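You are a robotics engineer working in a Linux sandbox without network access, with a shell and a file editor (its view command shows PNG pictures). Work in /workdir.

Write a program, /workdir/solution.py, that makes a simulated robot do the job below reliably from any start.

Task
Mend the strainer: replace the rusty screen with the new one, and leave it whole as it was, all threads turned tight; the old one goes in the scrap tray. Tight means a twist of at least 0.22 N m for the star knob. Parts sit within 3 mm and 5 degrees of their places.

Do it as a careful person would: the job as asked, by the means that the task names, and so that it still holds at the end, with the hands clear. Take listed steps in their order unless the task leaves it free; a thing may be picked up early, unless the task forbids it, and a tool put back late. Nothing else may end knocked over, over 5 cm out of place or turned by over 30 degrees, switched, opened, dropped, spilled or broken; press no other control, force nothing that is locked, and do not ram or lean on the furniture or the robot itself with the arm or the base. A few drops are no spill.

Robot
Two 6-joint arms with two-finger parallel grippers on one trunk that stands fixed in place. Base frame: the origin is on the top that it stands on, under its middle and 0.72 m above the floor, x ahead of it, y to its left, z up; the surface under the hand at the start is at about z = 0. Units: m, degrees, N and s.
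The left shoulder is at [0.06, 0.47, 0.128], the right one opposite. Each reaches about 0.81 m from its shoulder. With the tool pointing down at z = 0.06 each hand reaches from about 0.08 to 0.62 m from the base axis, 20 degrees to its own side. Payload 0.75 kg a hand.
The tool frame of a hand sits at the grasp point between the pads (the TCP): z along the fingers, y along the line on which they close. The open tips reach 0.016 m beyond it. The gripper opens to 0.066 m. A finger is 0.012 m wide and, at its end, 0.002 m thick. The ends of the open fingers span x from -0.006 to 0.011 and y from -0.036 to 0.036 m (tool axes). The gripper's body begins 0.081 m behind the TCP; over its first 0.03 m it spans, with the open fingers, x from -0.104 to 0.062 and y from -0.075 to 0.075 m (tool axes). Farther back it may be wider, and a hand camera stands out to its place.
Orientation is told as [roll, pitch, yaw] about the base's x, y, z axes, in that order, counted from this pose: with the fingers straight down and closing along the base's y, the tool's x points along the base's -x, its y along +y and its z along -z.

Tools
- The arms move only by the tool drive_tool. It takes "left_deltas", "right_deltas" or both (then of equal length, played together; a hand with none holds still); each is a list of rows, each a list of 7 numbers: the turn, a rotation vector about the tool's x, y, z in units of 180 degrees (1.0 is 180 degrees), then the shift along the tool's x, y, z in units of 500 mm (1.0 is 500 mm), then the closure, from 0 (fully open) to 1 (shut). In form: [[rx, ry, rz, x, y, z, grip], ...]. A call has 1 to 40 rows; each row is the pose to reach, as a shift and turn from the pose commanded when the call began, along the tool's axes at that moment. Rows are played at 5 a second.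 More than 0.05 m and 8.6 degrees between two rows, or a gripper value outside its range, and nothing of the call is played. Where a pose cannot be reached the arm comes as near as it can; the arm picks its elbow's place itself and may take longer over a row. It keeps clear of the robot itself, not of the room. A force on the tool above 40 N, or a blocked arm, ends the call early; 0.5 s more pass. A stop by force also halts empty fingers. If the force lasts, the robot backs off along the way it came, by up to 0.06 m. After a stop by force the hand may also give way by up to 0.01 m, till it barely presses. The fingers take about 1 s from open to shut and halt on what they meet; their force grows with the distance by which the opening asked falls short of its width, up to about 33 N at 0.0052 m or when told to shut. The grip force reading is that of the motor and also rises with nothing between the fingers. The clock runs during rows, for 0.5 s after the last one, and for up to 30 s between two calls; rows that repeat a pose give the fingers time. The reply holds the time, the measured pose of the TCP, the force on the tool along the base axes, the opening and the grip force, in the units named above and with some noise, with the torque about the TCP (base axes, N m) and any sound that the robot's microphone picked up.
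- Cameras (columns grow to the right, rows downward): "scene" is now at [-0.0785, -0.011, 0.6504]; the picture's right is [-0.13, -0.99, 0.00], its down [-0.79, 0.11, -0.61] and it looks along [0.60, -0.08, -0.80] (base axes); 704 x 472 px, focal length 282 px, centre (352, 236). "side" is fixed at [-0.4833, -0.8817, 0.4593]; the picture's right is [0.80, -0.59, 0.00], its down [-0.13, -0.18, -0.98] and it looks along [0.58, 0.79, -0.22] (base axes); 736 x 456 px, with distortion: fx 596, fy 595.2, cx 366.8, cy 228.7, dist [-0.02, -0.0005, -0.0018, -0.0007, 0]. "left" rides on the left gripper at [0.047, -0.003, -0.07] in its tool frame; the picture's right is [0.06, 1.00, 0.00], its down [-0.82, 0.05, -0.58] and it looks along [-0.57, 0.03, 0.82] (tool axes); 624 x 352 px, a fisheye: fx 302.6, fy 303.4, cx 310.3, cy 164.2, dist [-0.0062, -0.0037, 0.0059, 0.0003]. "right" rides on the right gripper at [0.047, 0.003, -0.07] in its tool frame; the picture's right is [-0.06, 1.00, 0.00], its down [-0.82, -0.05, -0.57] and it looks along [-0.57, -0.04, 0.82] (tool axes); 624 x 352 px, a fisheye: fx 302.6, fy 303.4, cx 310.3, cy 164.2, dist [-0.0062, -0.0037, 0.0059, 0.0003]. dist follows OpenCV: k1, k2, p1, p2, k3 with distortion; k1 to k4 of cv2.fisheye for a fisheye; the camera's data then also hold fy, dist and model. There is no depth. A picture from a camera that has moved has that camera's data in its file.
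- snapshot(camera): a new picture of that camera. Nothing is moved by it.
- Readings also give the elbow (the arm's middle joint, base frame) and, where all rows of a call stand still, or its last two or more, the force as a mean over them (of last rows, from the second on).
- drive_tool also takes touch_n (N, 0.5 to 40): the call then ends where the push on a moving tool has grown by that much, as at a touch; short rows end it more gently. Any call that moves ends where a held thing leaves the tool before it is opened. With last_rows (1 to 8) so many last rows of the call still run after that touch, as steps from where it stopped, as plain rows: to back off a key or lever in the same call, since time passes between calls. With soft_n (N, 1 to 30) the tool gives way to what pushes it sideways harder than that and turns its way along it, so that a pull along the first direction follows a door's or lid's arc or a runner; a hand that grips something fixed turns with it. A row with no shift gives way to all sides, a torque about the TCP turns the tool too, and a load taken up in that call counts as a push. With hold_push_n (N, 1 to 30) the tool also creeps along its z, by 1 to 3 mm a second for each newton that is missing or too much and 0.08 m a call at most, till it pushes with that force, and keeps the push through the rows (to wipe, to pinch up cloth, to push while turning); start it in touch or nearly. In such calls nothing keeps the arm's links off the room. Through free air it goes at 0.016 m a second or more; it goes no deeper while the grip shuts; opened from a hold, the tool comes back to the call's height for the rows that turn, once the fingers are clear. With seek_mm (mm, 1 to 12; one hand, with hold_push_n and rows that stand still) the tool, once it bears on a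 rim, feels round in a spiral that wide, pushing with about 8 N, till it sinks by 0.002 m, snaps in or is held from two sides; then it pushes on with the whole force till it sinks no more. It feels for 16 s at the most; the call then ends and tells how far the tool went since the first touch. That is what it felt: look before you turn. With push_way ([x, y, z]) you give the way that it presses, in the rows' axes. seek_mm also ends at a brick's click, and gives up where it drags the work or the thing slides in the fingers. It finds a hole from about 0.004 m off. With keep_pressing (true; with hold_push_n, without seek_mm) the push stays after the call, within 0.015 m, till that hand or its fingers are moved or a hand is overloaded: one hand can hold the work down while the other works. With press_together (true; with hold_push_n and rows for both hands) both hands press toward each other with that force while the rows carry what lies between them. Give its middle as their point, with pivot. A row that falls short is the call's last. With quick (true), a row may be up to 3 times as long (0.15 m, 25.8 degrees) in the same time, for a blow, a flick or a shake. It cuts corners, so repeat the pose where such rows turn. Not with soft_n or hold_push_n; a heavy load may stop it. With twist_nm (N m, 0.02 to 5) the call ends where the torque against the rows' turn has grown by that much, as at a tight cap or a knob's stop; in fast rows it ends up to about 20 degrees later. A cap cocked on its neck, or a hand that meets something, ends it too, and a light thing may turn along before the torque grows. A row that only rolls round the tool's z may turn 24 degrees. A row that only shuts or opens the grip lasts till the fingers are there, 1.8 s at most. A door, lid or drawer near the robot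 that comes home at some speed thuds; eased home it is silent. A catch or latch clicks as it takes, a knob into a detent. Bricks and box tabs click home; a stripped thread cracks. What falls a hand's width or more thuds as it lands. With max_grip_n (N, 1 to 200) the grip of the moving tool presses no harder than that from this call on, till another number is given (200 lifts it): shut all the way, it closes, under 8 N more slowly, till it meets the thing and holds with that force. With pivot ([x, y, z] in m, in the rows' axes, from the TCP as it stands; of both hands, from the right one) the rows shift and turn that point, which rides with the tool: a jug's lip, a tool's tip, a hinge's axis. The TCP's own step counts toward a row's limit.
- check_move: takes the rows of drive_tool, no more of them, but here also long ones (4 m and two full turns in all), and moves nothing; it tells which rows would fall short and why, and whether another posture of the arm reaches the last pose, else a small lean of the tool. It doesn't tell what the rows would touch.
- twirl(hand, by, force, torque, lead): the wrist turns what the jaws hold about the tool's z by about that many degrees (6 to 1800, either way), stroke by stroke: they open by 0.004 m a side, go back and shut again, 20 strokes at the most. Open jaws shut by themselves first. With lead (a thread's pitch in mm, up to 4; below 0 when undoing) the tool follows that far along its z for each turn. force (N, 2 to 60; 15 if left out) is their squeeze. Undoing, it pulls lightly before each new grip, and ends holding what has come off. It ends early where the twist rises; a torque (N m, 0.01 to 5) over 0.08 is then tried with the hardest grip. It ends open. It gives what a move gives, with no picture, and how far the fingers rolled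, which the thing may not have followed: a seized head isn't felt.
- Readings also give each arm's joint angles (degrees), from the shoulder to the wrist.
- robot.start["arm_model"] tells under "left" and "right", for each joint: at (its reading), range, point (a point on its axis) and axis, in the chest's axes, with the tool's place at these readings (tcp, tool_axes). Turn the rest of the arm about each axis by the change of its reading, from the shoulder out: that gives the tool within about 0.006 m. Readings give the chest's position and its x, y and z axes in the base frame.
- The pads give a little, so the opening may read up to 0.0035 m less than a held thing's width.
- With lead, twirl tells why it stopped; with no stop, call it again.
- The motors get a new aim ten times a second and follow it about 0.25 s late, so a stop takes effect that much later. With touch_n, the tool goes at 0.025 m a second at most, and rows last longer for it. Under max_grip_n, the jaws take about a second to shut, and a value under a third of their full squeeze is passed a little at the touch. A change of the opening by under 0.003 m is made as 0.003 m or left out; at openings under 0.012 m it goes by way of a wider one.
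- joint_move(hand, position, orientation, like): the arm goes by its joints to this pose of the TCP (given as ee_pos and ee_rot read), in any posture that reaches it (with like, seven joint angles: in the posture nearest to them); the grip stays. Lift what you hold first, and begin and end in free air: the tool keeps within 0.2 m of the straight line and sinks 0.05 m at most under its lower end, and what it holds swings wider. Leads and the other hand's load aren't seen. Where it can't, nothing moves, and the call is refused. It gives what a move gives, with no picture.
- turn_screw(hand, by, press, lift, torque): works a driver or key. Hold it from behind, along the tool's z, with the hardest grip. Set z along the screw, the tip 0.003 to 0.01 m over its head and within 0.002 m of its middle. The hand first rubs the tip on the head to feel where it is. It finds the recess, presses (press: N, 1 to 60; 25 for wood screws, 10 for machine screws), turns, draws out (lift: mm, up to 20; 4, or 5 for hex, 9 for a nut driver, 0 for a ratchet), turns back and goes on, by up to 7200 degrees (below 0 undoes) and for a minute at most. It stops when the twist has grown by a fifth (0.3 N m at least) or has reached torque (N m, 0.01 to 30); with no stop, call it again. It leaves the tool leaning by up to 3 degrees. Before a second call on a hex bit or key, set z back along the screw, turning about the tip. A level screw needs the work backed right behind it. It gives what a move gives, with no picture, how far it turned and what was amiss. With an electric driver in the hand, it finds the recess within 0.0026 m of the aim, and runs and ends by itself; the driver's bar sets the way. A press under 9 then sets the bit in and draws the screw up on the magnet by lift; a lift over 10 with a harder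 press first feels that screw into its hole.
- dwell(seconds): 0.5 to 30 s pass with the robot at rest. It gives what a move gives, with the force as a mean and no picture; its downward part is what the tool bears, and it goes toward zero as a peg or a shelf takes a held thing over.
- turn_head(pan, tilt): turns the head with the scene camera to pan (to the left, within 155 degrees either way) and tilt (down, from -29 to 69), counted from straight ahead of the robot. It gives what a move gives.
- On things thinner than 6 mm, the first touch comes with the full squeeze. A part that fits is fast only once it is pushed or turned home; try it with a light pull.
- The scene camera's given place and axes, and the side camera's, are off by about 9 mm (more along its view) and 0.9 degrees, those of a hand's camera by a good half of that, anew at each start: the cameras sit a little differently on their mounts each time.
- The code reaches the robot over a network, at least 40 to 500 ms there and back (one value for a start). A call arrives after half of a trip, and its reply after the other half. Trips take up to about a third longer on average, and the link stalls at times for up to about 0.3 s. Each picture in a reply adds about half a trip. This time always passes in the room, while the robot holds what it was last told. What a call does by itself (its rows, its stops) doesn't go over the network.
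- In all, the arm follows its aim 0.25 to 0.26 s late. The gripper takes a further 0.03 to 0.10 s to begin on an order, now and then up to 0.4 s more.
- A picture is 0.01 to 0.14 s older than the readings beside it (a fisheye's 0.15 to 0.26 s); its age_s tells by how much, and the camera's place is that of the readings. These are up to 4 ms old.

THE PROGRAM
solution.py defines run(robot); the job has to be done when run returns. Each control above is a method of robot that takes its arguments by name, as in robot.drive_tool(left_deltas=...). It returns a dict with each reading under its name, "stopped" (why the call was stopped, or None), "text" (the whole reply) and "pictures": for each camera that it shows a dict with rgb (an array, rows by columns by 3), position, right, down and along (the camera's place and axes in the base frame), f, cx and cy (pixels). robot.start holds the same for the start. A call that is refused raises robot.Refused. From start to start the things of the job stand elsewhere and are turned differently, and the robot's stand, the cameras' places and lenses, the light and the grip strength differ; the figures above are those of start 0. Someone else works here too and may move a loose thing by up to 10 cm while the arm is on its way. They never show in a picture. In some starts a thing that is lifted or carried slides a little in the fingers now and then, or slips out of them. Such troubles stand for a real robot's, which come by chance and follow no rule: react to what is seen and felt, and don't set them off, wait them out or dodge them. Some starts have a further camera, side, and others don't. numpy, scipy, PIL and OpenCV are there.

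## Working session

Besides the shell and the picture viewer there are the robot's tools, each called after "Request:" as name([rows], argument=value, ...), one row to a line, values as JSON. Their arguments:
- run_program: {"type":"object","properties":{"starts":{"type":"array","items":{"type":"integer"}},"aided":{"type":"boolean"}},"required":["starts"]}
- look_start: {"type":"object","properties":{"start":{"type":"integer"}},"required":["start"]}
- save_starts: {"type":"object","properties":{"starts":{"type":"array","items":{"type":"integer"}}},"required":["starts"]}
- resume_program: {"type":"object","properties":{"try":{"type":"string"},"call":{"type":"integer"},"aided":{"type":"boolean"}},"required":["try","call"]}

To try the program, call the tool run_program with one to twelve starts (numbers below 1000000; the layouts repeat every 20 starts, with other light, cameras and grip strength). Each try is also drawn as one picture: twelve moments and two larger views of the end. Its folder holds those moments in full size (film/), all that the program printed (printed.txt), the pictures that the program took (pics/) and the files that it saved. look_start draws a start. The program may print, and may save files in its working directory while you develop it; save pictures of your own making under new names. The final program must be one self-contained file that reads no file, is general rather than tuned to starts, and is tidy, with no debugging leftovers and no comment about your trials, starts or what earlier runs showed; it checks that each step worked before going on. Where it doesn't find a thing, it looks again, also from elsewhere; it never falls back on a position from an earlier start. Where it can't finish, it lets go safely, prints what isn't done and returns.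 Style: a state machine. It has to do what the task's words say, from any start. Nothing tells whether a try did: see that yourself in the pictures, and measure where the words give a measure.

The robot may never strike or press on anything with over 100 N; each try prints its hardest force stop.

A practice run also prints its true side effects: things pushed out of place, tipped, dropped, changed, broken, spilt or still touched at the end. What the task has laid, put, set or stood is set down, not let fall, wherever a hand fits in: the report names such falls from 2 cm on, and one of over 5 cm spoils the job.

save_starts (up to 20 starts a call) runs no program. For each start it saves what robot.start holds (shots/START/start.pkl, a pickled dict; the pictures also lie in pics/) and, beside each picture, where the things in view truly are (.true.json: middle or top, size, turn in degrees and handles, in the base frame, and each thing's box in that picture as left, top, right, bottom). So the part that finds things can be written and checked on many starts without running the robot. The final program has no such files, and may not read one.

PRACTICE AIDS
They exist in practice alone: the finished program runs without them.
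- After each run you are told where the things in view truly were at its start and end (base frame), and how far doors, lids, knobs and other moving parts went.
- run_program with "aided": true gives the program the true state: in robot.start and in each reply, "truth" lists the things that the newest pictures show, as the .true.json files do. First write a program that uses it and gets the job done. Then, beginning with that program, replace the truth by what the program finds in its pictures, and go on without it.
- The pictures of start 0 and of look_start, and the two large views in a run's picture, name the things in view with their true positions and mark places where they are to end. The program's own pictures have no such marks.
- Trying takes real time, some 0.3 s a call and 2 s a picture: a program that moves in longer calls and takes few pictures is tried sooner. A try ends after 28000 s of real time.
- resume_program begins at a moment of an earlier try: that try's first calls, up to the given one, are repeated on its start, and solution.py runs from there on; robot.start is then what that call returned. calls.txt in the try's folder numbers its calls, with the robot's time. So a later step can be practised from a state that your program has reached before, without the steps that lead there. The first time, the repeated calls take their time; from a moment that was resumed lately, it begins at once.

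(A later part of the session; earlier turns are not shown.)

```bash
cd /workdir; cat src/e_arm.py
```

```text
# ---------------------------------------------------------------- the arms

OPEN_WIDTH = 0.066
JOINTS = [0, 1, 3, 4, 5, 6]
EASY_JOINTS = np.radians([(-75, -100, 20, -110, 20, -170), (150, 68, 156, 110, 120, 170)])
DEAD_BAND = np.radians([0.14, 1.1, 0.3, 0.08, 0.2, 0.15])
MOST_SAG = np.radians(4)
RUN_UP = np.radians([0.2, 0.6, 0.6, 0.3, 0.5, 0.3])


class Trouble(Exception):
    """A step has not worked."""


def camera_pose(picture):
    return from_axes([picture["right"], picture["down"], picture["along"]], picture["position"])


class Chain:
    """The kinematics of one arm, as its readings tell them."""

    def __init__(self, start, side):
        model, chest = start["arm_model"][side], from_axes(start["chest axes"], start["chest position"])
        self.zero, self.limits = (np.radians(np.array(model[key])[JOINTS]) for key in ("at", "range"))
        axes = np.array(model["axis"])[JOINTS] @ chest[:3, :3].T
        self.axes, self.pivots = axes / norm(axes, axis=1, keepdims=True), apply(chest, model["point"])[JOINTS]
        self.home = chest @ from_axes(model["tool_axes"], model["tcp"])

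    def forward(self, joints):
        """The tool's pose, and the place and axis of each joint."""
        where, pivots, axes = EYE, np.zeros((6, 3)), np.zeros((6, 3))
        for i, rotation in enumerate(Rotation.from_rotvec(self.axes * (joints - self.zero)[:, None]).as_matrix()):
            pivots[i], axes[i] = apply(where, self.pivots[i]), where[:3, :3] @ self.axes[i]
            where = where @ pose(rotation, self.pivots[i] - rotation @ self.pivots[i])
        return where @ self.home, pivots, axes

    def allows(self, joints):
        return ((joints > self.limits[:, 0] + 0.03) & (joints < self.limits[:, 1] - 0.03)).all()

    def inverse(self, target, joints):
        """The joints that reach a pose, starting from the given ones, or None."""
        for _ in range(30):
            where, pivots, axes = self.forward(joints)
            error = np.r_[target[:3, 3] - where[:3, 3],
                          Rotation.from_matrix(target[:3, :3] @ where[:3, :3].T).as_rotvec()]
            if np.abs(error).max() < 1e-5:
                return joints
            slopes = np.vstack([np.cross(axes, where[:3, 3] - pivots).T, axes.T])
            step = np.linalg.solve(slopes.T @ slopes + 1e-6 * np.eye(6), slopes.T @ error)
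            joints = joints + step * min(1.0, 0.4 / np.abs(step).max())
        return None


class Arm:
    """One arm, moved in the strainer's frame.

    Its true pose differs from its readings by joint offsets, the place of its base and the mount of its
    camera. These are fitted to every picture that it takes of the strainer.
    """

    SPREAD = np.r_[np.radians([1, 1, 1.5, 3, 3, 3]), sigmas([0.2, 0.2, 2], [15, 15, 4]), sigmas(0.5, 6)]

    def __init__(self, robot, side):
        self.robot, self.side, self.chain = robot, side, Chain(robot.start, side)
        self.base_guess, self.errors, self.nudge, self.sightings = EYE, np.zeros(18), EYE, []
        self.closure, self.mount_fit = 0.0, None
        self.finger_pictures = [robot.start["pictures"][side]["rgb"].max(2)]
        self.read(robot.start)
        self.command, self.sag = self.read_pose, np.zeros(6)
        self.told_mount = inv(self.read_pose) @ camera_pose(robot.start["pictures"][side])

    def read(self, reply):
        self.reply, self.width = reply, reply[f"{self.side}_width"]
        self.force, self.twist = reply[f"{self.side}_ft_force"], reply[f"{self.side}_torque"][2]
        rotation = Rotation.from_euler("xyz", reply[f"{self.side}_ee_rot"], degrees=True).as_matrix()
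        self.read_pose = pose(rotation @ POINTING_DOWN, reply[f"{self.side}_ee_pos"])
        self.joints = np.radians(np.array(reply[f"{self.side}_joint angles"])[JOINTS])
        self.take_pose(self.read_pose)
        return reply

    def take_pose(self, read_pose):
        joints = self.chain.inverse(read_pose, self.joints)
        self.joints = self.joints if joints is None else joints

    # -- calibration

    def base(self, errors):
        return self.base_guess @ from_vector(errors[6:12])

    def model_tool(self, joints, errors):
        return self.base(errors) @ self.chain.forward(joints + errors[:6])[0]

    def model_mount(self, errors):
        return self.told_mount @ from_vector(errors[12:])

    @property
    def tool(self):
        return self.nudge @ self.model_tool(self.joints, self.errors)

    @property
    def mount(self):
        return self.model_mount(self.errors)

    def joints_for(self, target, seed):
        joints = self.chain.inverse(inv(self.nudge @ self.base(self.errors)) @ target, seed + self.errors[:6])
        return None if joints is None else joints - self.errors[:6]

    def posture(self, target):
        """The joints for a pose anywhere in reach, with the elbow and the wrist off their ends, or None."""
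        joints = self.joints_for(target, self.joints)
        if joints is not None and joints[4] < 0:
            joints = self.joints_for(target, joints * [1, 1, 1, 1, -1, 1] + [0, 0, 0, np.pi, 0, np.pi])
        if joints is None:
            return None
        joints = wrap(joints, 2 * np.pi)
        return joints if (np.clip(joints, *EASY_JOINTS) == joints).all() else None

    def calibrate(self):
        def whitener(fit, noise):
            covariance = inv(fit.information + 1e-3 * np.eye(6)) * 4 + np.diag(noise ** 2)
            return np.linalg.cholesky(inv(covariance)).T

        seen = [(joints, inv(fit.where), whitener(fit, sigmas(0.05, 0.25))) for joints, fit in self.sightings[-24:]]
        mounted = whitener(self.mount_fit, sigmas(0.02, 0.05))

        def misfit(step):
            errors = self.errors + step
            mount = self.model_mount(errors)
            return np.concatenate([errors / self.SPREAD, mounted @ to_vector(inv(self.mount_fit.where) @ mount)] + [
                white @ to_vector(back @ self.model_tool(joints, errors) @ mount) for joints, back, white in seen])

        for _ in range(3 if len(seen) < 4 else 1):
            residuals, slopes = jacobian(misfit, 18)
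            self.errors = self.errors - np.linalg.lstsq(slopes, residuals, rcond=None)[0]

    def picture(self):
        picture = self.robot.snapshot(camera=self.side)["pictures"][self.side]
        self.take_pose(camera_pose(picture) @ inv(self.told_mount))
        if len(self.finger_pictures) < 5 and abs(self.width - OPEN_WIDTH) < MM:
            self.finger_pictures.append(picture["rgb"].max(2))
            brightest = np.dstack([np.max(self.finger_pictures, axis=0)] * 3)
            self.mount_fit = fit_mount(View({**picture, "rgb": brightest}, EYE), self.width, self.told_mount)
            self.calibrate()
        view = View(picture, self.tool @ self.mount)
        view.block_fingers(self.tool, self.width)
        return view

    def sight(self, view, target, scene):
        """Correct the arm's pose by the strainer in a view. False where too little of it is seen."""
        expected = view.camera
        if len(self.sightings) < 2:
            aim_roughly(view, target + scene, [0, 0, 0.04], 64)
            fit = fit_camera(view, target, scene, sigmas(4, 15), (16, 12, 12, 8, 8, 6, 4, 3, 2, 2), expected)
        else:
            fit = fit_camera(view, target, scene, sigmas(1, 3), (8, 5, 3, 2, 2))
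        if fit.agreeing < 30 or fit.share < 0.6:
            view.camera = expected
            return False
        self.sightings.append((self.joints, fit))
        self.calibrate()
        modelled = self.model_tool(self.joints, self.errors) @ self.mount
        stiffness = np.diag(1 / sigmas(0.15, 0.6) ** 2)
        step = np.linalg.solve(fit.information + stiffness, fit.information @ to_vector(inv(modelled) @ fit.where))
        view.camera = modelled @ from_vector(step)
        self.nudge = view.camera @ inv(modelled)
        return True

    # -- motion

    def plan(self, targets, stride):
        """The joints along straight lines through the targets."""
        path, here = [self.joints], self.tool
        for target in targets:
            change = to_vector(inv(here) @ target)
            count = int(np.ceil(max(norm(change[3:]) / stride, np.degrees(norm(change[:3])) / 7, 1e-6)))
            for i in range(1, count + 1):
                joints = self.joints_for(between(here, target, i / count), path[-1])
                if joints is None or not self.chain.allows(joints):
                    raise Trouble(f"the {self.side} arm cannot reach")
                path.append(joints)
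            here = target
        return path[1:]

    def drive(self, poses, **options):
        """Command these poses in turn, given as the readings tell them."""
        rows, previous = [], self.command
        for wanted in poses:
            change = to_vector(inv(previous) @ wanted)
            rolls = norm(np.delete(change, 2)) < 1e-6
            count = int(max(norm(change[3:]) / 0.045, np.degrees(norm(change[:3])) / (23 if rolls else 8.3))) + 1
            rows += [between(previous, wanted, i / count) for i in range(1, count + 1)]
            previous = wanted
        for first in range(0, len(rows), 40):
            deltas = [[*map(float, to_vector(inv(self.command) @ row) / np.repeat([np.pi, 0.5], 3)), self.closure]
                      for row in rows[first:first + 40]]
            self.read(self.robot.drive_tool(**{f"{self.side}_deltas": deltas}, **options))
            if self.reply["stopped"]:
                self.command = self.read_pose
                return False
            if "out of reach" in self.reply["text"]:
                self.command_anew()
                return False
            self.command = rows[first:first + 40][-1]
        return True

    def command_anew(self):
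        """Command the pose in which the arm is, since rows count from an unknown one once it has fallen short."""
        self.command = self.chain.forward(self.joints + self.sag)[0]
        angles = Rotation.from_matrix(self.command[:3, :3] @ POINTING_DOWN).as_euler("xyz", degrees=True)
        self.read(self.robot.joint_move(hand=self.side, position=self.command[:3, 3].tolist(),
                                        orientation=angles.tolist(), like=self.reply[f"{self.side}_joint angles"]))

    @property
    def commanded(self):
        joints = self.chain.inverse(self.command, self.joints)
        return self.joints + self.sag if joints is None else joints

    def play(self, path, **options):
        return self.drive([self.chain.forward(joints)[0] for joints in path], **options)

    def follow(self, path, **options):
        """Run through joint positions, leading each joint by its friction."""
        rows, previous = [], self.joints
        lead = np.clip((self.commanded - self.joints - self.sag) / DEAD_BAND, -1, 1)
        for joints in path:
            lead = np.clip(lead + (joints - previous) / np.radians(0.06), -1, 1)
            rows.append(joints + self.sag + lead * DEAD_BAND)
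            previous = joints
        return self.play(rows + rows[-1:], **options)

    def halt(self):
        return Trouble(f"the {self.side} arm was halted: {self.reply['stopped'] or 'it can go no farther'}")

    def travel(self, path):
        """Run through free air, and learn how far each joint hangs off its command."""
        if not self.follow(path):
            raise self.halt()
        shortfall = np.clip(path[-1] - self.joints, -DEAD_BAND - 0.005, DEAD_BAND + 0.005)
        self.sag = np.clip(self.sag + 0.5 * shortfall, -MOST_SAG, MOST_SAG)

    def move(self, *targets, stride=0.03):
        self.travel(self.plan(targets, stride))

    def off(self, target, point=EYE):
        """How far a point that rides with the tool is from where the target pose has it."""
        return (self.tool @ point - target @ point)[:3, 3]

    def settle(self, target, within, point=EYE, tries=12):
        """Come to rest on a pose in free air. Every joint backs off and arrives from the same side each time."""
        goal, lower = self.plan([target, raised(target, -MM)], 0.03)[-2:]
        way = np.where(lower - goal < -2e-4, -1.0, 1.0)
        aim, back = goal + self.sag + way * DEAD_BAND, way * (2 * DEAD_BAND + RUN_UP)
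        ease = way * DEAD_BAND * [1, 0, 0, 1, 0, 1]
        for attempt in range(tries):
            if not self.play([aim - share * back for share in (1, 1, 0.3, 0.15, 0.05, 0, 0)] + [aim - ease]):
                raise self.halt()
            off = self.off(target, point)
            if norm(off[:2]) < within * (1 + attempt / tries) and abs(off[2]) < 2 * MM:
                break
            aim = aim + (goal - self.joints) * (0.9 if attempt < 2 else 0.5)
        if norm(off) > 5 * MM:
            raise Trouble(f"the {self.side} hand does not get to its place")
        self.sag = aim - goal - way * DEAD_BAND

    def nudge_by(self, steps, **options):
        """Shift and turn the command along the tool's own axes."""
        return self.drive([self.command @ step for step in steps], **options)

    def set_opening(self, width):
        """Open or shut the fingers, and wait until they are there or squeeze something."""
        self.closure = float(np.clip(1 - width / OPEN_WIDTH, 0, 1))
        for _ in range(4):
            before = self.width
            self.nudge_by([EYE] * (2 if width else 4))
            squeezing = self.reply[f"{self.side}_gripper_force"] > 20 or abs(self.width - before) < 0.3 * MM
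            if abs(self.width - width) < 2 * MM or (width == 0 and squeezing):
                return
        if abs(self.width - width) > 8 * MM:
            raise Trouble(f"the {self.side} fingers do not open")
```

```bash
cd /workdir; cat src/f_bench.py
```

```text
# ---------------------------------------------------------------- the bench

ON_A_LEVEL = sigmas([0.2, 0.2, 5], [5, 5, 0.4])
ANYHOW = sigmas(5, 5)
PAD = 0.01
ALOFT = 0.012
FINGER_ENDS = [(-0.002, 0, 0.016), (0.009, 0, 0.016)]
TILTS = (0, -12, 12, -24, 24, -40, 40)
LIKELY, SURE, PLAIN = 0.7, 1.0, 1.4
UPRIGHT_BONUS = 0.2


class Thing:
    """Something on the bench: how it looks, the room that it takes, and its pose while that is known."""

    def __init__(self, name, solids, hull, yaws, likeness_needed, blur=1.8):
        self.name, self.hull, self.blur, self.period = name, hull, blur, 180
        self.place, self.last_seen = None, np.zeros(3)
        self.points = edge_samples(placed(hull), np.ones(3))[0]
        self.height, self.radius = self.points[:, 2].max(), norm(self.points[:, :2], axis=1).max()
        self.rests, self.marks, self.tall = {0: solids}, solids, self.height > 3 * self.radius
        self.standing, self.lying, self.likeness_needed = [turn("z", yaw) for yaw in yaws], [], likeness_needed

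    def solids_in(self, where):
        return self.rests[min(self.rests, key=lambda rest: abs(rest - lean(where)))]

    def looks(self, where):
        return placed(self.solids_in(where), where)

    def middle(self, where):
        return apply(where, [0, 0, self.height / 2])

    def foot(self, where):
        """The point under the thing's middle that is level with its lowest point."""
        return np.r_[self.middle(where)[:2], apply(where, self.points)[:, 2].min()]

    def turned_back(self, where):
        """Of the poses that look like this one, that which is turned most nearly as the thing's place."""
        if lean(where) < 20:
            return where @ turn("z", round((heading(self.place) - heading(where)) / self.period) * self.period)
        if self.tall and abs(lean(where) - 90) < 20 and where[:3, 2] @ self.place[:3, 2] < 0:
            return where @ shift(z=self.height) @ turn("y", 180)
        return where


def distinct(thing, poses, distance, degrees):
    """These poses without those that lie near to, and turned like, an earlier one."""
    kept = []
    for where in poses:
        if all(norm(thing.middle(where) - thing.middle(other)) > distance or lean(inv(other) @ where) > degrees
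               for other in kept):
            kept.append(where)
    return kept


class Part(Thing):
    """A part of the strainer. Upright, it is gripped along its x axis, and again after each turn by its period."""

    def fitted(self, seat, entry, grip_height, width, period=15, rights_itself=20):
        """Tell the part's seat, how far it goes in there, how it is gripped, and from what lean it falls upright."""
        self.seat, self.entry, self.grip_height, self.width, self.period = seat, entry, grip_height, width, period
        self.place, self.seated, self.oblong, self.rights_itself = seat, True, period == 180, rights_itself
        self.opening, self.yaw_taken, self.good_rests = min(width + 0.02, OPEN_WIDTH), None, (0,)

    def may_lie(self, rest, solids, yaws, roll=30):
        """Tell a further lean at which the part can come to rest, and how it looks then."""
        postures = [turn("z", yaw) @ turn("x", rest) @ turn("z", roll) for yaw in yaws]
        self.rests[rest] = solids
        self.lying += [shift(*-self.foot(posture)) @ posture for posture in postures]

    def askew(self):
        """Postures about the part's middle that lean every way in which it can lodge on the strainer."""
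        steepest = 45 if self.oblong else 90 if self.tall else 120
        return [turn("z", yaw) @ turn("x", slope) @ shift(z=-self.height / 2) for slope in range(0, steepest + 1, 15)
                for yaw in np.linspace(0, 360, 60 if self.oblong else 1 + int(20 * np.sin(np.radians(slope))), False)]

    @property
    def stands(self):
        return lean(self.place) < 20 and self.place[2, 3] < 2.8 * MM

    @property
    def over_seat(self):
        return lean(self.place) < 20 and norm((self.place - self.seat)[:2, 3]) < 0.015

    def grasps(self, place, rough=False):
        """Tool poses round the part in a pose, with the fingers closing on a level and ending above its foot.

        Rough ones also pass closer by one of its sides, and take a part that has fallen over from any direction.
        """
        axis, height, tips = place[:3, 2], self.grip_height - PAD, 3 * MM
        if lean(place) > 20:
            height = min(height, self.height / 2 + 0.005)
        if self.oblong and lean(place) > 60:
            tips = 16 * MM
        if self.oblong or abs(axis[2]) > 0.9:
            yaws = heading(place) + np.arange(90, 450, self.period)
        else:
            yaws = np.degrees(np.arctan2(axis[1], axis[0])) + np.arange(0, 360, 30 if rough else 180)
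        tools = [above(apply(place, [0, 0, height]), yaw) @ turn("y", tilt) @ shift(0, aside, -PAD)
                 for yaw in yaws for tilt in TILTS for aside in ((0, -0.006, 0.006) if rough else (0,))]
        lowest = max(0, self.foot(place)[2]) + tips
        return [raised(tool, max(0, lowest - apply(tool, FINGER_ENDS)[:, 2].min())) for tool in tools]

    def slant(self, place, tool):
        """By about how many degrees a grasp differs from one straight over the part in a good rest."""
        return 4 * round(min(abs(180 - lean(inv(tool) @ place) - rest) for rest in self.good_rests) / 4)

    def as_taken(self, tools, place):
        """Sort tool poses: first those that hold the part as it was held on leaving its seat."""
        return sorted(tools, key=lambda tool: self.yaw_taken is not None
                      and abs(wrap(heading(tool) - heading(place) - self.yaw_taken)) > 8)

    def turned(self, place):
        return [place @ turn("z", yaw) for yaw in range(0, 360, 180 if self.oblong else 15)]


class Knob(Part):
    """A star knob. Its turns are counted in degrees from the thread's start."""

    PITCH, THREAD = 0.00125, 2160

    def __init__(self, name, y):
        super().__init__(name, KNOB, KNOB_HULL, range(0, 60, 5), 0.35)
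        self.fitted(shift(0, y, 0.107), 0.013, 0.0235, 0.031, 60)
        for rest, yaws in ((53, range(0, 360, 15)), (90, range(0, 360, 15)), (180, range(0, 60, 10))):
            self.may_lie(rest, KNOB, yaws)
        self.marks, self.turns, self.tight = KNOB_RING, self.THREAD, True

    @property
    def on_thread(self):
        return raised(self.seat, self.PITCH * (self.THREAD - np.clip(self.turns, 0, self.THREAD)) / 360)

    def grasp_on_thread(self, yaw):
        return above(apply(self.on_thread, [0, 0, self.grip_height]), yaw)


def clamp_bar():
    part = Part("clamp bar", BAR, BAR_HULL, range(0, 180, 5), 0.5)
    part.fitted(shift(z=0.093), 0.027, 0.019, 0.0246, 180, rights_itself=50)
    part.may_lie(90, BAR_ON_EDGE, range(0, 180, 5), roll=90)
    return part


def cover():
    part = Part("cover", COVER, COVER_HULL, [0], 0.45)
    part.fitted(shift(z=0.056), 0.027, 0.034, 0.0463, rights_itself=40)
    part.may_lie(108, COVER, range(0, 360, 15))
    part.may_lie(180, COVER, [0])
    return part


def screen(name, standing, lying, upside_down, likeness_needed, blur):
    """A screen is a cup whose open end is up in its seat. Lying, it looks alike from both ends."""
    part = Part(name, standing, SCREEN_HULL, [0], likeness_needed, blur)
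    part.fitted(shift(z=0.016), 0.04, 0.066, 0.0342)
    part.may_lie(90, lying, range(0, 180, 10))
    part.may_lie(180, upside_down, [0])
    return part


class Bench:
    """All that is known of the bench, in the strainer's frame."""

    def __init__(self):
        self.base, self.overview = EYE, None
        self.knobs = [Knob("left star knob", STUD_Y), Knob("right star knob", -STUD_Y)]
        self.bar, self.cover = clamp_bar(), cover()
        self.old_screen = screen("rusty screen", RUSTY_SCREEN, RUSTY_SCREEN_FALLEN, RUSTY_SCREEN_FALLEN, 0.45, 1.8)
        self.old_screen.good_rests = tuple(self.old_screen.rests)
        self.new_screen = screen("new screen", NEW_SCREEN, NEW_SCREEN_LYING, NEW_SCREEN_UPSIDE_DOWN, 0.22, 0.8)
        self.new_screen.place, self.new_screen.seated = None, False
        self.tray = Thing("scrap tray", TRAY, TRAY_HULL, range(0, 180, 10), 0.4)
        self.leaflet = Thing("leaflet", LEAFLET, LEAFLET_HULL, range(-44, 45, 4), 0.35)
        self.things = [*self.knobs, self.bar, self.cover, self.old_screen, self.new_screen, self.tray, self.leaflet]

    def surroundings(self, *without):
        return placed(ROBOT_FOOT, self.base) + [
            piece for thing in self.things if thing.place is not None and thing not in without
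            for piece in placed(thing.hull, thing.place)]

    def scene(self, *without):
        return placed(BODY) + self.surroundings(*without)

    def seated(self):
        return [thing for thing in self.things if isinstance(thing, Part) and thing.seated]

    def landmarks(self):
        return placed(BODY) + [piece for knob in self.knobs if knob.tight for piece in placed(KNOB_RING, knob.seat)]

    def clearance(self, points, *without):
        return np.min([solid.distance(apply(inv(where), points)) for solid, where in self.scene(*without)], axis=0)

    def ground(self, thing, point):
        """The point of the table, or of the tray's floor, on which a thing would lie."""
        inside = thing is not self.tray and self.tray.place is not None and (
            abs(apply(inv(self.tray.place), point)[:2]) < (0.06, 0.07)).all()
        return np.r_[point[:2], TRAY_FLOOR * inside]

    def may_be_at(self, thing, where):
        """False for a pose on the table that is inside something else, or far behind the robot."""
        middle = thing.middle(where)[None]
        return not isinstance(thing, Part) or (
            apply(inv(self.base), middle)[0, 0] > -0.15 and self.clearance(middle, thing)[0] > 0.006)

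    def spot(self, view, thing, postures, centre, radius):
        """The rough poses in which a thing seems to lie on the table within a radius, the likeliest first."""
        matches = search([view.hide(self.scene(thing))], thing.looks, postures, centre * [1, 1, 0], radius, thing.blur)
        return distinct(thing, [where for score, where in matches[:200]
                                if score > thing.likeness_needed and self.may_be_at(thing, where)], 0.025, 180)[:3]

    def fit_on_level(self, view, thing, solids, where, spread=ON_A_LEVEL):
        level = shift(*thing.foot(where))
        fit = fit_part([view], solids, level, self.scene(thing), spread, (6, 4, 2, 2), inv(level) @ where)
        fit.where = fit.where @ inv(level) @ where
        return fit

    def track(self, view, thing):
        """The exact pose of a thing on the table that lies about as it is thought to, or None."""
        foot, upright = thing.foot(thing.place), lean(thing.place) < 20
        postures = thing.standing if upright else [shift(*-foot) @ thing.place]
        score, where = search([view], thing.looks, postures, self.ground(thing, foot), 0.012, min(thing.blur, 1.4))[0]
        fit = self.fit_on_level(view, thing, thing.marks if upright else thing.solids_in(where),
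                                thing.turned_back(where))
        return fit.where if score > 0.6 * thing.likeness_needed and (fit.good or not upright) else None

    def rate(self, views, thing, where):
        """Fit a rough pose to each view. Gives how well they show the thing there, up to 2, and the mean pose."""
        fits = [self.fit_on_level(view, thing, thing.solids_in(where), where) for view in views]
        steps = np.array([to_vector(inv(where) @ fit.where) for fit in fits])
        merit = np.mean([fit.share + likeness(view, view.slopes(1.0), thing.looks(fit.where), np.zeros((1, 3)),
                                              self.scene(thing))[0] for view, fit in zip(views, fits)])
        discord = max(0, norm(steps[:, 3:].std(0)) - 2 * MM)
        return merit - 100 * discord, thing.turned_back(where @ from_vector(steps.mean(0)))

    def identify(self, views, thing):
        """The merit and the pose of the likeliest way in which a thing lies near where it is thought to be."""
        foot, finds = thing.foot(thing.place), [(0, thing.place)]
        if foot[2] > ALOFT:
            for where in self.perches(views, thing):
                fit = fit_part(views, thing.solids_in(where), where, self.scene(thing), ANYHOW, (8, 6, 4, 2, 2))
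                if fit.agreeing > 10 * len(views):
                    finds.append(self.rate(views, thing, fit.where))
                if finds[-1][0] > PLAIN and lean(finds[-1][1]) < 5:
                    break
        else:
            matches = search(views, thing.looks, thing.standing + thing.lying, self.ground(thing, foot), 0.016,
                             min(thing.blur, 1.4))
            possible = [where for _, where in matches[:60] if self.may_be_at(thing, where)]
            finds += [self.rate(views, thing, where) for where in distinct(thing, possible, 0.008, 35)[:5]]
        return max(finds, key=lambda find: find[0] + UPRIGHT_BONUS * (lean(find[1]) < 20))

    def perches(self, views, part):
        """Yields rough poses of a part on the strainer: on its way out of its seat, and then anyhow."""
        for where in [part.place] + [raised(part.seat, part.entry * share) for share in (0, 1, 0.5)]:
            if lean(where) < 20:
                yield search(views, part.looks, part.standing, where[:3, 3], 0.002, 1.4)[0][1]
        fields, eye = [view.slopes(2.0) for view in views], views[0].camera[:3, 3]
        for height in (0.1, 0.06):
            matches = search(views[:1], part.looks, part.askew(), np.array([0, 0, height]), 0.06, 2.5)
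            finds = []
            for where in distinct(part, [where for _, where in matches[:150]], 0.012, 20)[:25]:
                ray = (part.middle(where) - eye) / norm(part.middle(where) - eye)
                shifts = (np.arange(-0.03, 0.03, 0.002)[:, None, None] * ray + disc(0.003, 0.0015)).reshape(-1, 3)
                scores = sum(likeness(view, field, part.looks(where), shifts) for view, field in zip(views, fields))
                finds.append((scores.max(), shift(*shifts[scores.argmax()]) @ where))
            yield from (where for _, where in sorted(finds, key=lambda find: -find[0])[:4])

    def sits(self, view, part):
        """Whether a view shows a part in its seat."""
        fit = fit_part([view], part.marks, part.seat, self.scene(part), sigmas(0.3, 2), (4, 3, 2, 2))
        return fit.good and norm((fit.where - part.seat)[:3, 3]) < 3 * MM

    def tray_floor(self, view, load=()):
        """The shares of the tray's floor in a view that are not bare red, and that are covered by something rusty."""
        pixels = view.project(apply(self.tray.place, disc(0.045, 0.002) + [0, 0, TRAY_FLOOR]))
        pixels = pixels[view.hide(load).shows(pixels)]
        if len(pixels) < 100:
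            return 0.0, 0.0
        colour = view.sample(pixels[None])[0]
        warm, red = hue_of(colour) < -0.25, colour[:, 1] < 0.53 * colour[:, 0]
        return 1 - (warm & red).mean(), (warm & ~red).mean()

    def free_spots(self, part, shoulder, next_shoulder):
        """Poses on bare table for a part; first those that are roomy, near to its seat, and in easy reach both
        of the arm that puts it there and of the arm that is to fetch it."""
        spots = disc(0.42, 0.02)
        spots = spots[abs(norm((spots - shoulder)[:, :2], axis=1) - 0.37) < 0.19]
        busy = norm(self.overview.slopes(1.5).reshape(*self.overview.blocked.shape, 2, 2), axis=3).max(2) > 0.75
        headroom = np.min([self.clearance(spots + [0, 0, height], part) for height in (0.18, 0.26, 0.34)], axis=0)
        awkward = (4 * np.maximum(0, abs(norm((spots - shoulder)[:, :2], axis=1) - 0.37) - 0.09)
                   + 8 * np.maximum(0, norm((spots - next_shoulder)[:, :2], axis=1) - 0.54)
                   + 4 * np.maximum(0, 0.14 - headroom) + 1.5 * np.maximum(0, 0.06 - spots[:, 0]))
        margin, choices = disc(0.02, 0.01)[:, None], []
        for posture in (EYE, turn("z", 90))[:2 if part.oblong else 1]:
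            points = spots[:, None] + apply(posture, part.points)
            rooms = self.clearance(points.reshape(-1, 3), part).reshape(len(spots), -1).min(1)
            costs = norm(spots - part.seat[:3, 3], axis=1) + awkward + 12 * np.maximum(0, 0.055 - rooms)
            on_top = apply(inv(self.base), points)[..., 0].min(1) > TABLE_STARTS
            for i in np.flatnonzero(on_top & (rooms > 0.015)):
                pixels = self.overview.project(points[i] * [1, 1, 0] + margin).reshape(-1, 2)
                bare = self.overview.shows(pixels).all() and not busy[tuple(pixels.astype(int).T[::-1])].any()
                if bare and not self.ground(part, spots[i])[2]:
                    choices.append((costs[i], shift(*spots[i]) @ posture))
        spread = []
        for _, where in sorted(choices, key=itemgetter(0)):
            if all(np.abs(where - other).max() > 0.03 for other in spread):
                spread.append(where)
        return spread
```

```bash
cd /workdir; cat src/g_hand.py
```

```text
# ---------------------------------------------------------------- handling

FINGERTIP = 0.016
CLUTTER_HEIGHT = 0.08
THINNEST = 0.01
LIGHT_PULL = 19.0
LEVERS = np.array([0.4, 0.4, 0.35, 0.2, 0.2, 0.1])
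SLIDING = sigmas([0.3, 1.0, 0.3], [0.6, 0.2, 5])


class Hand(Arm):
    """An arm that knows the bench and what it holds."""

    def __init__(self, robot, side, bench):
        super().__init__(robot, side)
        self.bench, self.held, self.grip, self.parked = bench, None, EYE, False
        self.chance = np.random.default_rng(0)

    @property
    def shoulder(self):
        return apply(self.base(self.errors), self.chain.pivots[0])

    @property
    def load(self):
        return placed(self.held.hull, self.tool @ self.grip) if self.held else []

    def look(self):
        view = self.picture()
        self.sight(view, self.bench.landmarks(), self.bench.surroundings() + self.load)
        return view

    # -- getting about

    def riders(self, width=None):
        """Points on the hand and its load; on the hand alone where an opening is given."""
        if width is not None or self.held is None:
            return hand_points(width or self.width)
        return np.vstack([hand_points(self.width), apply(self.grip, self.held.points)])

    def hang(self, where):
        """How far the hand and its load reach down below the tool in a pose."""
        return where[2, 3] - apply(where, self.riders())[:, 2].min()

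    def room(self, path, *without, width=None):
        """How near the hand, its load and the forearm come to anything along a path, or the palm to the table."""
        base, riders, hand, forearm = self.nudge @ self.base(self.errors), self.riders(width), [], []
        for joints in path:
            tool, pivots, _ = self.chain.forward(joints + self.errors[:6])
            hand.append(apply(base @ tool, riders))
            forearm.append(apply(base, np.linspace(pivots[2], pivots[4], 8)[2:]))
        return min(self.bench.clearance(np.vstack(hand), *without).min(), np.array(hand)[:, :len(PALM), 2].min(),
                   self.bench.clearance(np.vstack(forearm), *without).min() - 0.035)

    def drawn_in(self, target, height):
        """The joints for a pose raised to a height; drawn toward the shoulder and straightened as the reach needs."""
        inward = (self.shoulder - target[:3, 3]) * [1, 1, 0]
        for where in [target] + [above(target[:3, 3], heading(target))] * int(lean(target) < 174):
            for share in np.arange(0, 0.3, 0.02):
                joints = self.posture(shift(*(share * inward)) @ raised(where, height - target[2, 3]))
                if joints is not None:
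                    return joints
        return None

    def crossing(self, target, goal, margin):
        """The lowest free way up, across and down to a pose with these joints, or None."""
        start, needed = self.tool, min(margin, self.room([self.joints]), self.room([goal])) - 2 * MM
        lowest = max(start[2, 3], target[2, 3])
        if norm((target - start)[:2, 3]) > 0.02:
            lowest = max(lowest, CLUTTER_HEIGHT + max(self.hang(start), self.hang(target)))
        over_strainer = [pose(where[:3, :3], [0.02, 0, 0]) for where in (start, target)]
        for height in np.arange(lowest, max(0.37, lowest + MM), 0.02):
            for via in ([], over_strainer):
                corners = [self.drawn_in(where, height) for where in (start, *via, target)]
                if all(corner is not None for corner in corners):
                    path = self.subdivided([self.joints, *corners, goal])
                    if self.room(path) >= needed:
                        return path
        return None

    def detour(self, goal, margin):
        """A way to these joints that is grown at random from both ends, gaining room and height; or None."""
        def measure(joints):
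            tool = self.model_tool(joints, self.errors)
            return tool[:3, 3], self.room([joints]), tool[2, 3] - self.hang(tool)

        def free(joints):
            point, room, height = measure(joints)
            return (room + 2 * MM > min(margin, *(r + 0.05 * norm(point - p) for p, r, _ in ends)) and
                    height + 2 * MM > min(CLUTTER_HEIGHT, *(h + 0.7 * norm((point - p)[:2]) for p, _, h in ends)))

        def steps(start, aim):
            return np.linspace(start, aim, int(norm((aim - start) * LEVERS) / 0.012) + 2)[1:]

        def grow(tree, aim):
            branch = min(tree, key=lambda branch: norm((branch[-1] - aim) * LEVERS))
            for joints in itertools.takewhile(free, steps(branch[-1], aim)):
                branch = branch + [joints]
                tree.append(branch)
            return branch

        ends, trees = [measure(self.joints), measure(goal)], [[[self.joints]], [[goal]]]
        for side in [0, 1] * 150:
            swing = self.chance.normal(0, np.radians([20, 15, 25, 5, 12, 70])) * self.chance.uniform(0.15, 1)
            swing[4] -= swing[1] + swing[2]
            near = trees[side][self.chance.integers(len(trees[side]))][-1]
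            branch = grow(trees[side], np.clip(near + swing, *EASY_JOINTS))
            other = grow(trees[1 - side], branch[-1])
            if np.allclose(branch[-1], other[-1]):
                way, corners = (branch + other[::-1])[::-1 if side else 1], [self.joints]
                while len(way) > 1:
                    shortcuts = (i for i in range(len(way) - 1, 1, -3) if all(map(free, steps(way[0], way[i]))))
                    way = way[next(shortcuts, 1):]
                    corners.append(way[0])
                return self.subdivided(corners)
        return None

    def route(self, target, margin):
        """A way to a pose that keeps clear of everything, or None."""
        goal = self.posture(target)
        return None if goal is None else (self.crossing(target, goal, margin) or self.crossing(target, goal, margin / 2)
                                          or self.detour(goal, margin * 0.7))

    def subdivided(self, corners):
        path = []
        for a, b in zip(corners, corners[1:]):
            length = norm((self.chain.forward(a)[0] - self.chain.forward(b)[0])[:3, 3])
            count = int(np.ceil(max(length / 0.025, np.degrees(np.abs(b - a).max()) / 7, 1)))
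            path += list(np.linspace(a, b, count + 1)[1:]) + [b] * int(length > 0.02)
        return path

    def try_to_go(self, targets, margin=0.02):
        """Travel to the first of these poses to which there is a way. Gives that pose, or None."""
        for target in itertools.islice(targets, 8):
            path = self.route(target, margin)
            if path is not None:
                self.parked = False
                self.travel(path)
                self.nudge = EYE
                return target
        return None

    def go(self, targets, margin=0.02):
        target = self.try_to_go(targets, margin)
        if target is None:
            raise Trouble(f"the {self.side} hand finds no free way")
        return target

    def ranked(self, targets, lift=0.0, least_room=0.004, without=(), width=None):
        """Those poses that the hand can take and rise from; the roomy and near ones first."""
        choices = []
        for target in targets:
            path = [self.posture(target)] + ([self.posture(raised(target, lift))] if lift else [])
            if all(joints is not None for joints in path):
                room = self.room(path, *without, width=width)
                if room > least_room:
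                    strain = np.maximum(0, np.abs(path[0][2:]) - np.radians([145, 30, 110, 125])).sum()
                    effort = abs(path[0][5] - self.joints[5]) + 4 * strain
                    choices.append((effort - 300 * min(room - least_room, 0.016), target))
        return [target for _, target in sorted(choices, key=itemgetter(0))]

    def viewpoints(self, point, radius):
        """Yields groups of poses from which the camera has a free view of what lies round a point, the best first."""
        def sees(tool):
            eye = apply(tool @ self.mount, np.zeros(3))
            distance = norm(point - eye)
            return cast(self.bench.scene(), eye, (point - eye)[None] / distance)[0][0] > distance - radius

        for aside, back in ((0.04, 0), (0.06, 0.04), (0, 0), (0.08, 0.08), (0, 0.05), (0.1, 0.12)):
            tools = [above(point, yaw) @ shift(aside, 0, -0.05 - 1.5 * radius - back) for yaw in range(0, 360, 30)]
            yield self.ranked(filter(sees, tools), least_room=0.02)

    def views_of(self, point, radius, count):
        """Views of a point from up to so many sides; from worse places only where there would not be two."""
        views, yaws = [], []
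        self.set_opening(OPEN_WIDTH)
        for apart in (75, 25):
            for tools in self.viewpoints(point, radius):
                while len(views) < count:
                    reached = self.try_to_go(tool for tool in tools
                                             if all(abs(wrap(heading(tool) - yaw)) > apart for yaw in yaws))
                    if reached is None:
                        break
                    views.append(self.look())
                    yaws.append(heading(reached))
                if len(views) >= min(count, 2):
                    return views
        return views

    def rest_pose(self):
        return self.base_guess @ above((0.2, 0.36 if self.side == "left" else -0.36, 0.33), 0)

    def park(self):
        if self.parked:
            return
        if self.bench.overview is None:
            corners = [self.drawn_in(self.tool, max(self.tool[2, 3], 0.33)), self.posture(self.rest_pose())]
            self.travel(self.subdivided([self.joints] + [joints for joints in corners if joints is not None]))
        else:
            self.go([self.rest_pose()])
        self.parked = True

    def learn_errors(self):
        """Look at the strainer from several sides, until the arm knows where it truly is."""
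        rolls = []
        while len(self.sightings) < 4:
            if self.closure:
                self.set_opening(OPEN_WIDTH)
            depth, margin = (0.2, 0.045) if len(self.sightings) < 2 else (0.15, 0.025)
            choices = []
            for yaw, further in itertools.product(range(0, 360, 20), (0, 0.05, 0.1, 0.15)):
                ahead = 0.03 + 0.045 * abs(np.sin(np.radians(yaw))) + further
                for tool in self.ranked([above((0, 0, 0.04), yaw) @ shift(ahead, 0, -depth)], least_room=margin):
                    roll = self.posture(tool)[5]
                    novelty = min([abs(roll - other) for other in rolls] + [1.2])
                    choices.append((novelty - 4 * further - 0.1 * abs(roll - self.joints[5]), tool))
            if len(rolls) == 8 or not choices:
                raise Trouble(f"the {self.side} hand cannot make out the strainer")
            self.go([tool for _, tool in sorted(choices, key=lambda choice: -choice[0])], margin)
            self.look()
            rolls.append(self.joints[5])

    # -- holding

    def squeeze(self, part):
        self.set_opening(0)
        least = part.width - 3.5 * MM if lean(part.place) < 20 else THINNEST
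        if not least < self.width < 2 * part.radius + 3.5 * MM:
            raise Trouble(f"the fingers missed the {part.name}")

    def still_holds(self):
        if self.held and self.width < THINNEST:
            self.held.last_seen, self.held = self.tool[:3, 3], None
        return self.held is not None

    def check_hold(self):
        part = self.held
        if not self.still_holds():
            raise Trouble(f"the {part.name} has slipped out")

    def regauge(self):
        """Find how far the held part has slid in the fingers. False where it does not look as it should."""
        part, view = self.held, self.look()
        tool = view.camera @ inv(self.mount)
        slides = np.arange(-6, 18, 0.5)[:, None] * MM * tool[:3, 2]
        scores = likeness(view, view.slopes(1.2), placed(part.marks, tool @ self.grip), slides)
        start = shift(*slides[scores.argmax()]) @ tool
        fit = fit_part([view], part.marks, start, self.bench.scene(), SLIDING, (4, 3, 2, 2), offset=self.grip)
        if not fit.good:
            return False
        self.grip = inv(tool) @ fit.where @ self.grip
        return True

    def sink(self, target, stride):
        """Go down to a pose, pushing only lightly if something is in the way. Gives the height left."""
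        aim = target
        for _ in range(2):
            if not self.follow(self.plan([aim], stride)):
                raise self.halt()
            left = self.off(target)[2]
            if left < 1.5 * MM:
                break
            aim = raised(target, -min(left, 3 * MM))
        return left

    def rise(self, height, stride=0.008):
        tool = self.tool
        self.move(above(tool[:3, 3] + [0, 0, height], heading(tool)) if lean(tool) > 177 else raised(tool, height),
                  stride=stride)

    def back_off(self, height, most):
        """Rise straight toward a height, as far as the reach allows."""
        for rise in np.arange(min(height - self.tool[2, 3], most), 0, -0.01):
            if self.posture(raised(self.tool, rise)) is not None:
                return self.rise(rise)

    def grasps(self, part, place, suits=None):
        """The poses that the hand can take to grip a part as nearly from its top as there is room for.

        suits(hand, grip) tells whether the part's pose in the tool frame will do for what is to come.
        """
        slant = partial(part.slant, place)
        for _, grasps in itertools.groupby(sorted(part.grasps(place), key=slant), slant):
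            tools = self.ranked(grasps, part.entry + 0.025, 0.001, self.bench.seated() if part.seated else [part],
                                part.opening)
            tools = [tool for tool in part.as_taken(tools, place)[:6] if not suits or suits(self, inv(tool) @ place)]
            if tools:
                return tools
        return []

    def rough_grasps(self, part):
        """Poses that get hold of a part somehow where there is little room. They may brush against loose things."""
        others = [thing for thing in self.bench.things if thing is not part]
        tools = self.ranked(part.grasps(part.place, rough=True), 0.015, 0, others, part.opening)
        return self.ranked(tools, 0.03, -0.012, [part], part.opening)

    def reach_for(self, part, grasp):
        """Bring the open fingers down round a part."""
        over = apply(part.place, part.points)[:, 2].max() + FINGERTIP + 0.014 - grasp[2, 3]
        self.set_opening(part.opening)
        self.go([raised(grasp, over)])
        view = self.look()
        if part.foot(part.place)[2] < ALOFT:
            found = self.bench.track(view, part)
            if found is None:
                raise Trouble(f"the {part.name} is not where it was")
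            part.place, grasp = found, found @ inv(part.place) @ grasp
        self.settle(raised(grasp, over), 0.8 * MM)
        if self.sink(grasp, 0.006) > 4 * MM:
            raise Trouble(f"the fingers do not get down beside the {part.name}")

    def pick_up(self, part, grasp):
        self.reach_for(part, grasp)
        self.squeeze(part)
        if not part.seated:
            across = (self.tool[:3, 3] - part.foot(part.place)) @ self.tool[:3, 1] * self.tool[:3, 1] * [1, 1, 0]
            part.place = shift(*across) @ part.place
        if part.stands:
            fit = fit_part([self.picture()], part.marks, part.place, self.bench.scene(part), ON_A_LEVEL, (8, 4, 2, 2))
            if not fit.good:
                raise Trouble(f"the {part.name} does not look right in the fingers")
            part.place = fit.where
        self.lift(part)

    def lift(self, part):
        self.held, self.grip = part, inv(self.tool) @ part.place
        if part.seated and not isinstance(part, Knob):
            part.yaw_taken = heading(self.tool)
        foot = part.foot(part.place)[2]
        height = part.seat[2, 3] + part.entry + 0.022 - foot if foot > ALOFT else 0.02
        part.place, part.seated = None, False
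        self.rise(max(height, 0.006), 0.005)
        self.check_hold()

    def let_go(self):
        """Open the fingers and rise clear of the part, which stays where it is."""
        part, self.held = self.held, None
        part.place = self.tool @ self.grip
        self.set_opening(part.opening)
        self.rise(apply(part.place, part.points)[:, 2].max() + FINGERTIP + 0.025 - self.tool[2, 3])

    def landings(self, part, grip, spots):
        """Tool poses that set a held part down on one of these spots, in the most upright rest that they can.

        A part that cannot be stood up at once is laid so that the next grip gets nearer to its top.
        """
        def leads_on(place):
            return any(part.slant(place, tool) < max(rest - 30, 45) for tool in self.grasps(part, place)[:1])

        def touching_down(tilt):
            tool = above(np.zeros(3), 90) @ turn(hinge, tilt)
            return shift(*-part.foot(tool @ grip)) @ tool

        hinge, sideways = ("x", -grip[1, 2]) if abs(grip[1, 2]) > 0.7 else ("y", grip[0, 2])
        slant = np.degrees(np.arctan2(sideways, -grip[2, 2]))
        for rest, slack in itertools.product(part.rests, range(0, part.rights_itself + 1, 10)):
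            tilt = slant - np.copysign(rest, slant)
            level = touching_down(tilt - np.copysign(slack, tilt))
            at_rest = inv(level) @ touching_down(tilt) @ grip
            if slack <= abs(tilt) and apply(level, hand_points(part.opening))[:, 2].min() > 0:
                for spot in spots:
                    tools = self.ranked([where @ level for where in part.turned(spot)], 0.07, 0.012, (), part.opening)
                    yield from itertools.islice(
                        (tool for tool in tools if rest in part.good_rests or leads_on(tool @ at_rest)), 1)

    def can_land(self, part, grip, spots):
        return any(True for _ in self.landings(part, grip, spots))

    def has_room_for(self, part):
        spots = self.bench.free_spots(part, self.shoulder, self.shoulder)
        return self.can_land(part, inv(above((0, 0, part.grip_height), 90)), spots)

    def hover(self, spots, height):
        """Bring the held part over the first of these spots that the hand can get to. Gives the pose for landing."""
        over = self.go(raised(tool, height) for tool in self.landings(self.held, self.grip, spots))
        self.settle(over, 2 * MM)
        self.check_hold()
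        place = raised(over @ self.grip, -height)
        if lean(place) < 20:
            self.regauge()
        return place @ inv(self.grip)

    def put_down(self, landing):
        self.follow(self.plan([raised(landing, -2.5 * MM)], 0.004))
        self.check_hold()
        self.let_go()

    def put_aside(self, next_hand):
        self.put_down(self.hover(self.bench.free_spots(self.held, self.shoulder, next_hand.shoulder), 0.02))

    # -- fitting

    def seatings(self, part, grip, seat):
        """Tool poses that hold a part in its seat."""
        tools = [where @ inv(grip) for where in part.turned(seat)]
        lift = part.seat[2, 3] + part.entry + 0.025 - seat[2, 3]
        return part.as_taken(self.ranked(tools, lift, -0.002, self.bench.seated(), part.opening), seat)

    def insert(self, seat):
        """Lower the held part into its seat, feeling round for it where it does not go in at once."""
        entry = self.held.seat[2, 3] + self.held.entry - seat[2, 3]
        over = self.go(raised(tool, entry + 0.022) for tool in self.seatings(self.held, self.grip, seat))
        self.lower_into(raised(over, -entry - 0.022) @ self.grip, entry)

    def lower_into(self, seat, entry):
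        part = self.held
        for dx, dy in [(0, 0), (0, 0), (1, 0), (-1, 0), (0, 1), (0, -1)]:
            self.check_hold()
            if not self.regauge():
                raise Trouble(f"the {part.name} has shifted in the fingers")
            target = shift(dx * MM, dy * MM) @ seat @ inv(self.grip)
            self.settle(raised(target, entry + 0.004), 0.3 * MM, self.grip)
            entered = entry < 0.01 or self.sink(raised(target, entry - 0.008), 0.002) < 4 * MM
            if entered:
                self.follow(self.plan([raised(target, -2 * MM)], 0.002))
                self.check_hold()
                if self.off(seat @ inv(self.grip))[2] > 2.5 * MM:
                    self.regauge()
                if self.off(seat @ inv(self.grip))[2] < 3 * MM:
                    return
            self.move(raised(seat @ inv(self.grip), entry + 0.012), stride=0.005)
        raise Trouble(f"the {part.name} does not go into its seat")

    # -- turning

    def sweep(self, point):
        """The lowest and highest yaw between which the hand is free to roll over a point."""
        joints = self.posture(above(point, heading(self.tool)))
        if joints is None:
            joints = self.posture(above(point, heading(self.tool) + 180))
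        if joints is None:
            raise Trouble(f"the {self.side} hand cannot reach the knob")
        middle = np.r_[joints[:5], 0]
        way = np.sign(self.chain.forward(middle)[2][5, 2])
        rolls = np.arange(-165, 166, 5)
        free = [self.room([np.r_[joints[:5], way * np.radians(roll)]], *self.bench.seated(), width=0.05) > 0.015
                for roll in rolls]
        runs = [list(run) for is_free, run in itertools.groupby(zip(rolls, free), lambda pair: pair[1]) if is_free]
        run = max(runs, key=len, default=[])
        if len(run) < 28:
            raise Trouble("there is no room to turn the knob")
        yaw = heading(self.model_tool(middle, self.errors))
        return yaw + run[0][0], yaw + run[-1][0]

    def tug(self):
        """Pull lightly at what the fingers hold. True where it stays fast; the pull is then taken off again."""
        start, command = self.tool, self.command
        moved = self.follow(self.plan([raised(start, 0.006)], 0.003))
        for _ in range(8):
            if not moved or self.force[2] < -LIGHT_PULL:
                break
            if self.off(start)[2] > 0.008:
                return False
            moved = self.nudge_by([shift(z=-0.003)])
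        self.drive([command])
        return True

    def tighten(self, twist):
        """Turn on in small steps until the twist is there. False where the wrist runs out of turn before."""
        twists = []
        while len(twists) < 24 and abs(self.commanded[5]) < np.radians(168):
            self.nudge_by([turn("z", 2.5)] * 3)
            twists.append(self.twist)
            if len(twists) > 1 and np.mean(twists[-2:]) > twist:
                return True
        return False

    def wind_back(self, degrees):
        self.set_opening(0.05)
        self.nudge_by(rolled(degrees, 22))

    def centre_on(self, target):
        for _ in range(3):
            if norm(self.off(target) * [1, 1, 0.5]) > 1.2 * MM:
                self.move(target)


def rolled(degrees, step):
    """Steps that roll the tool anticlockwise, as seen from above."""
    count = int(np.ceil(abs(degrees) / step))
    return [turn("z", -degrees * i / count) for i in range(1, count + 1)]
```

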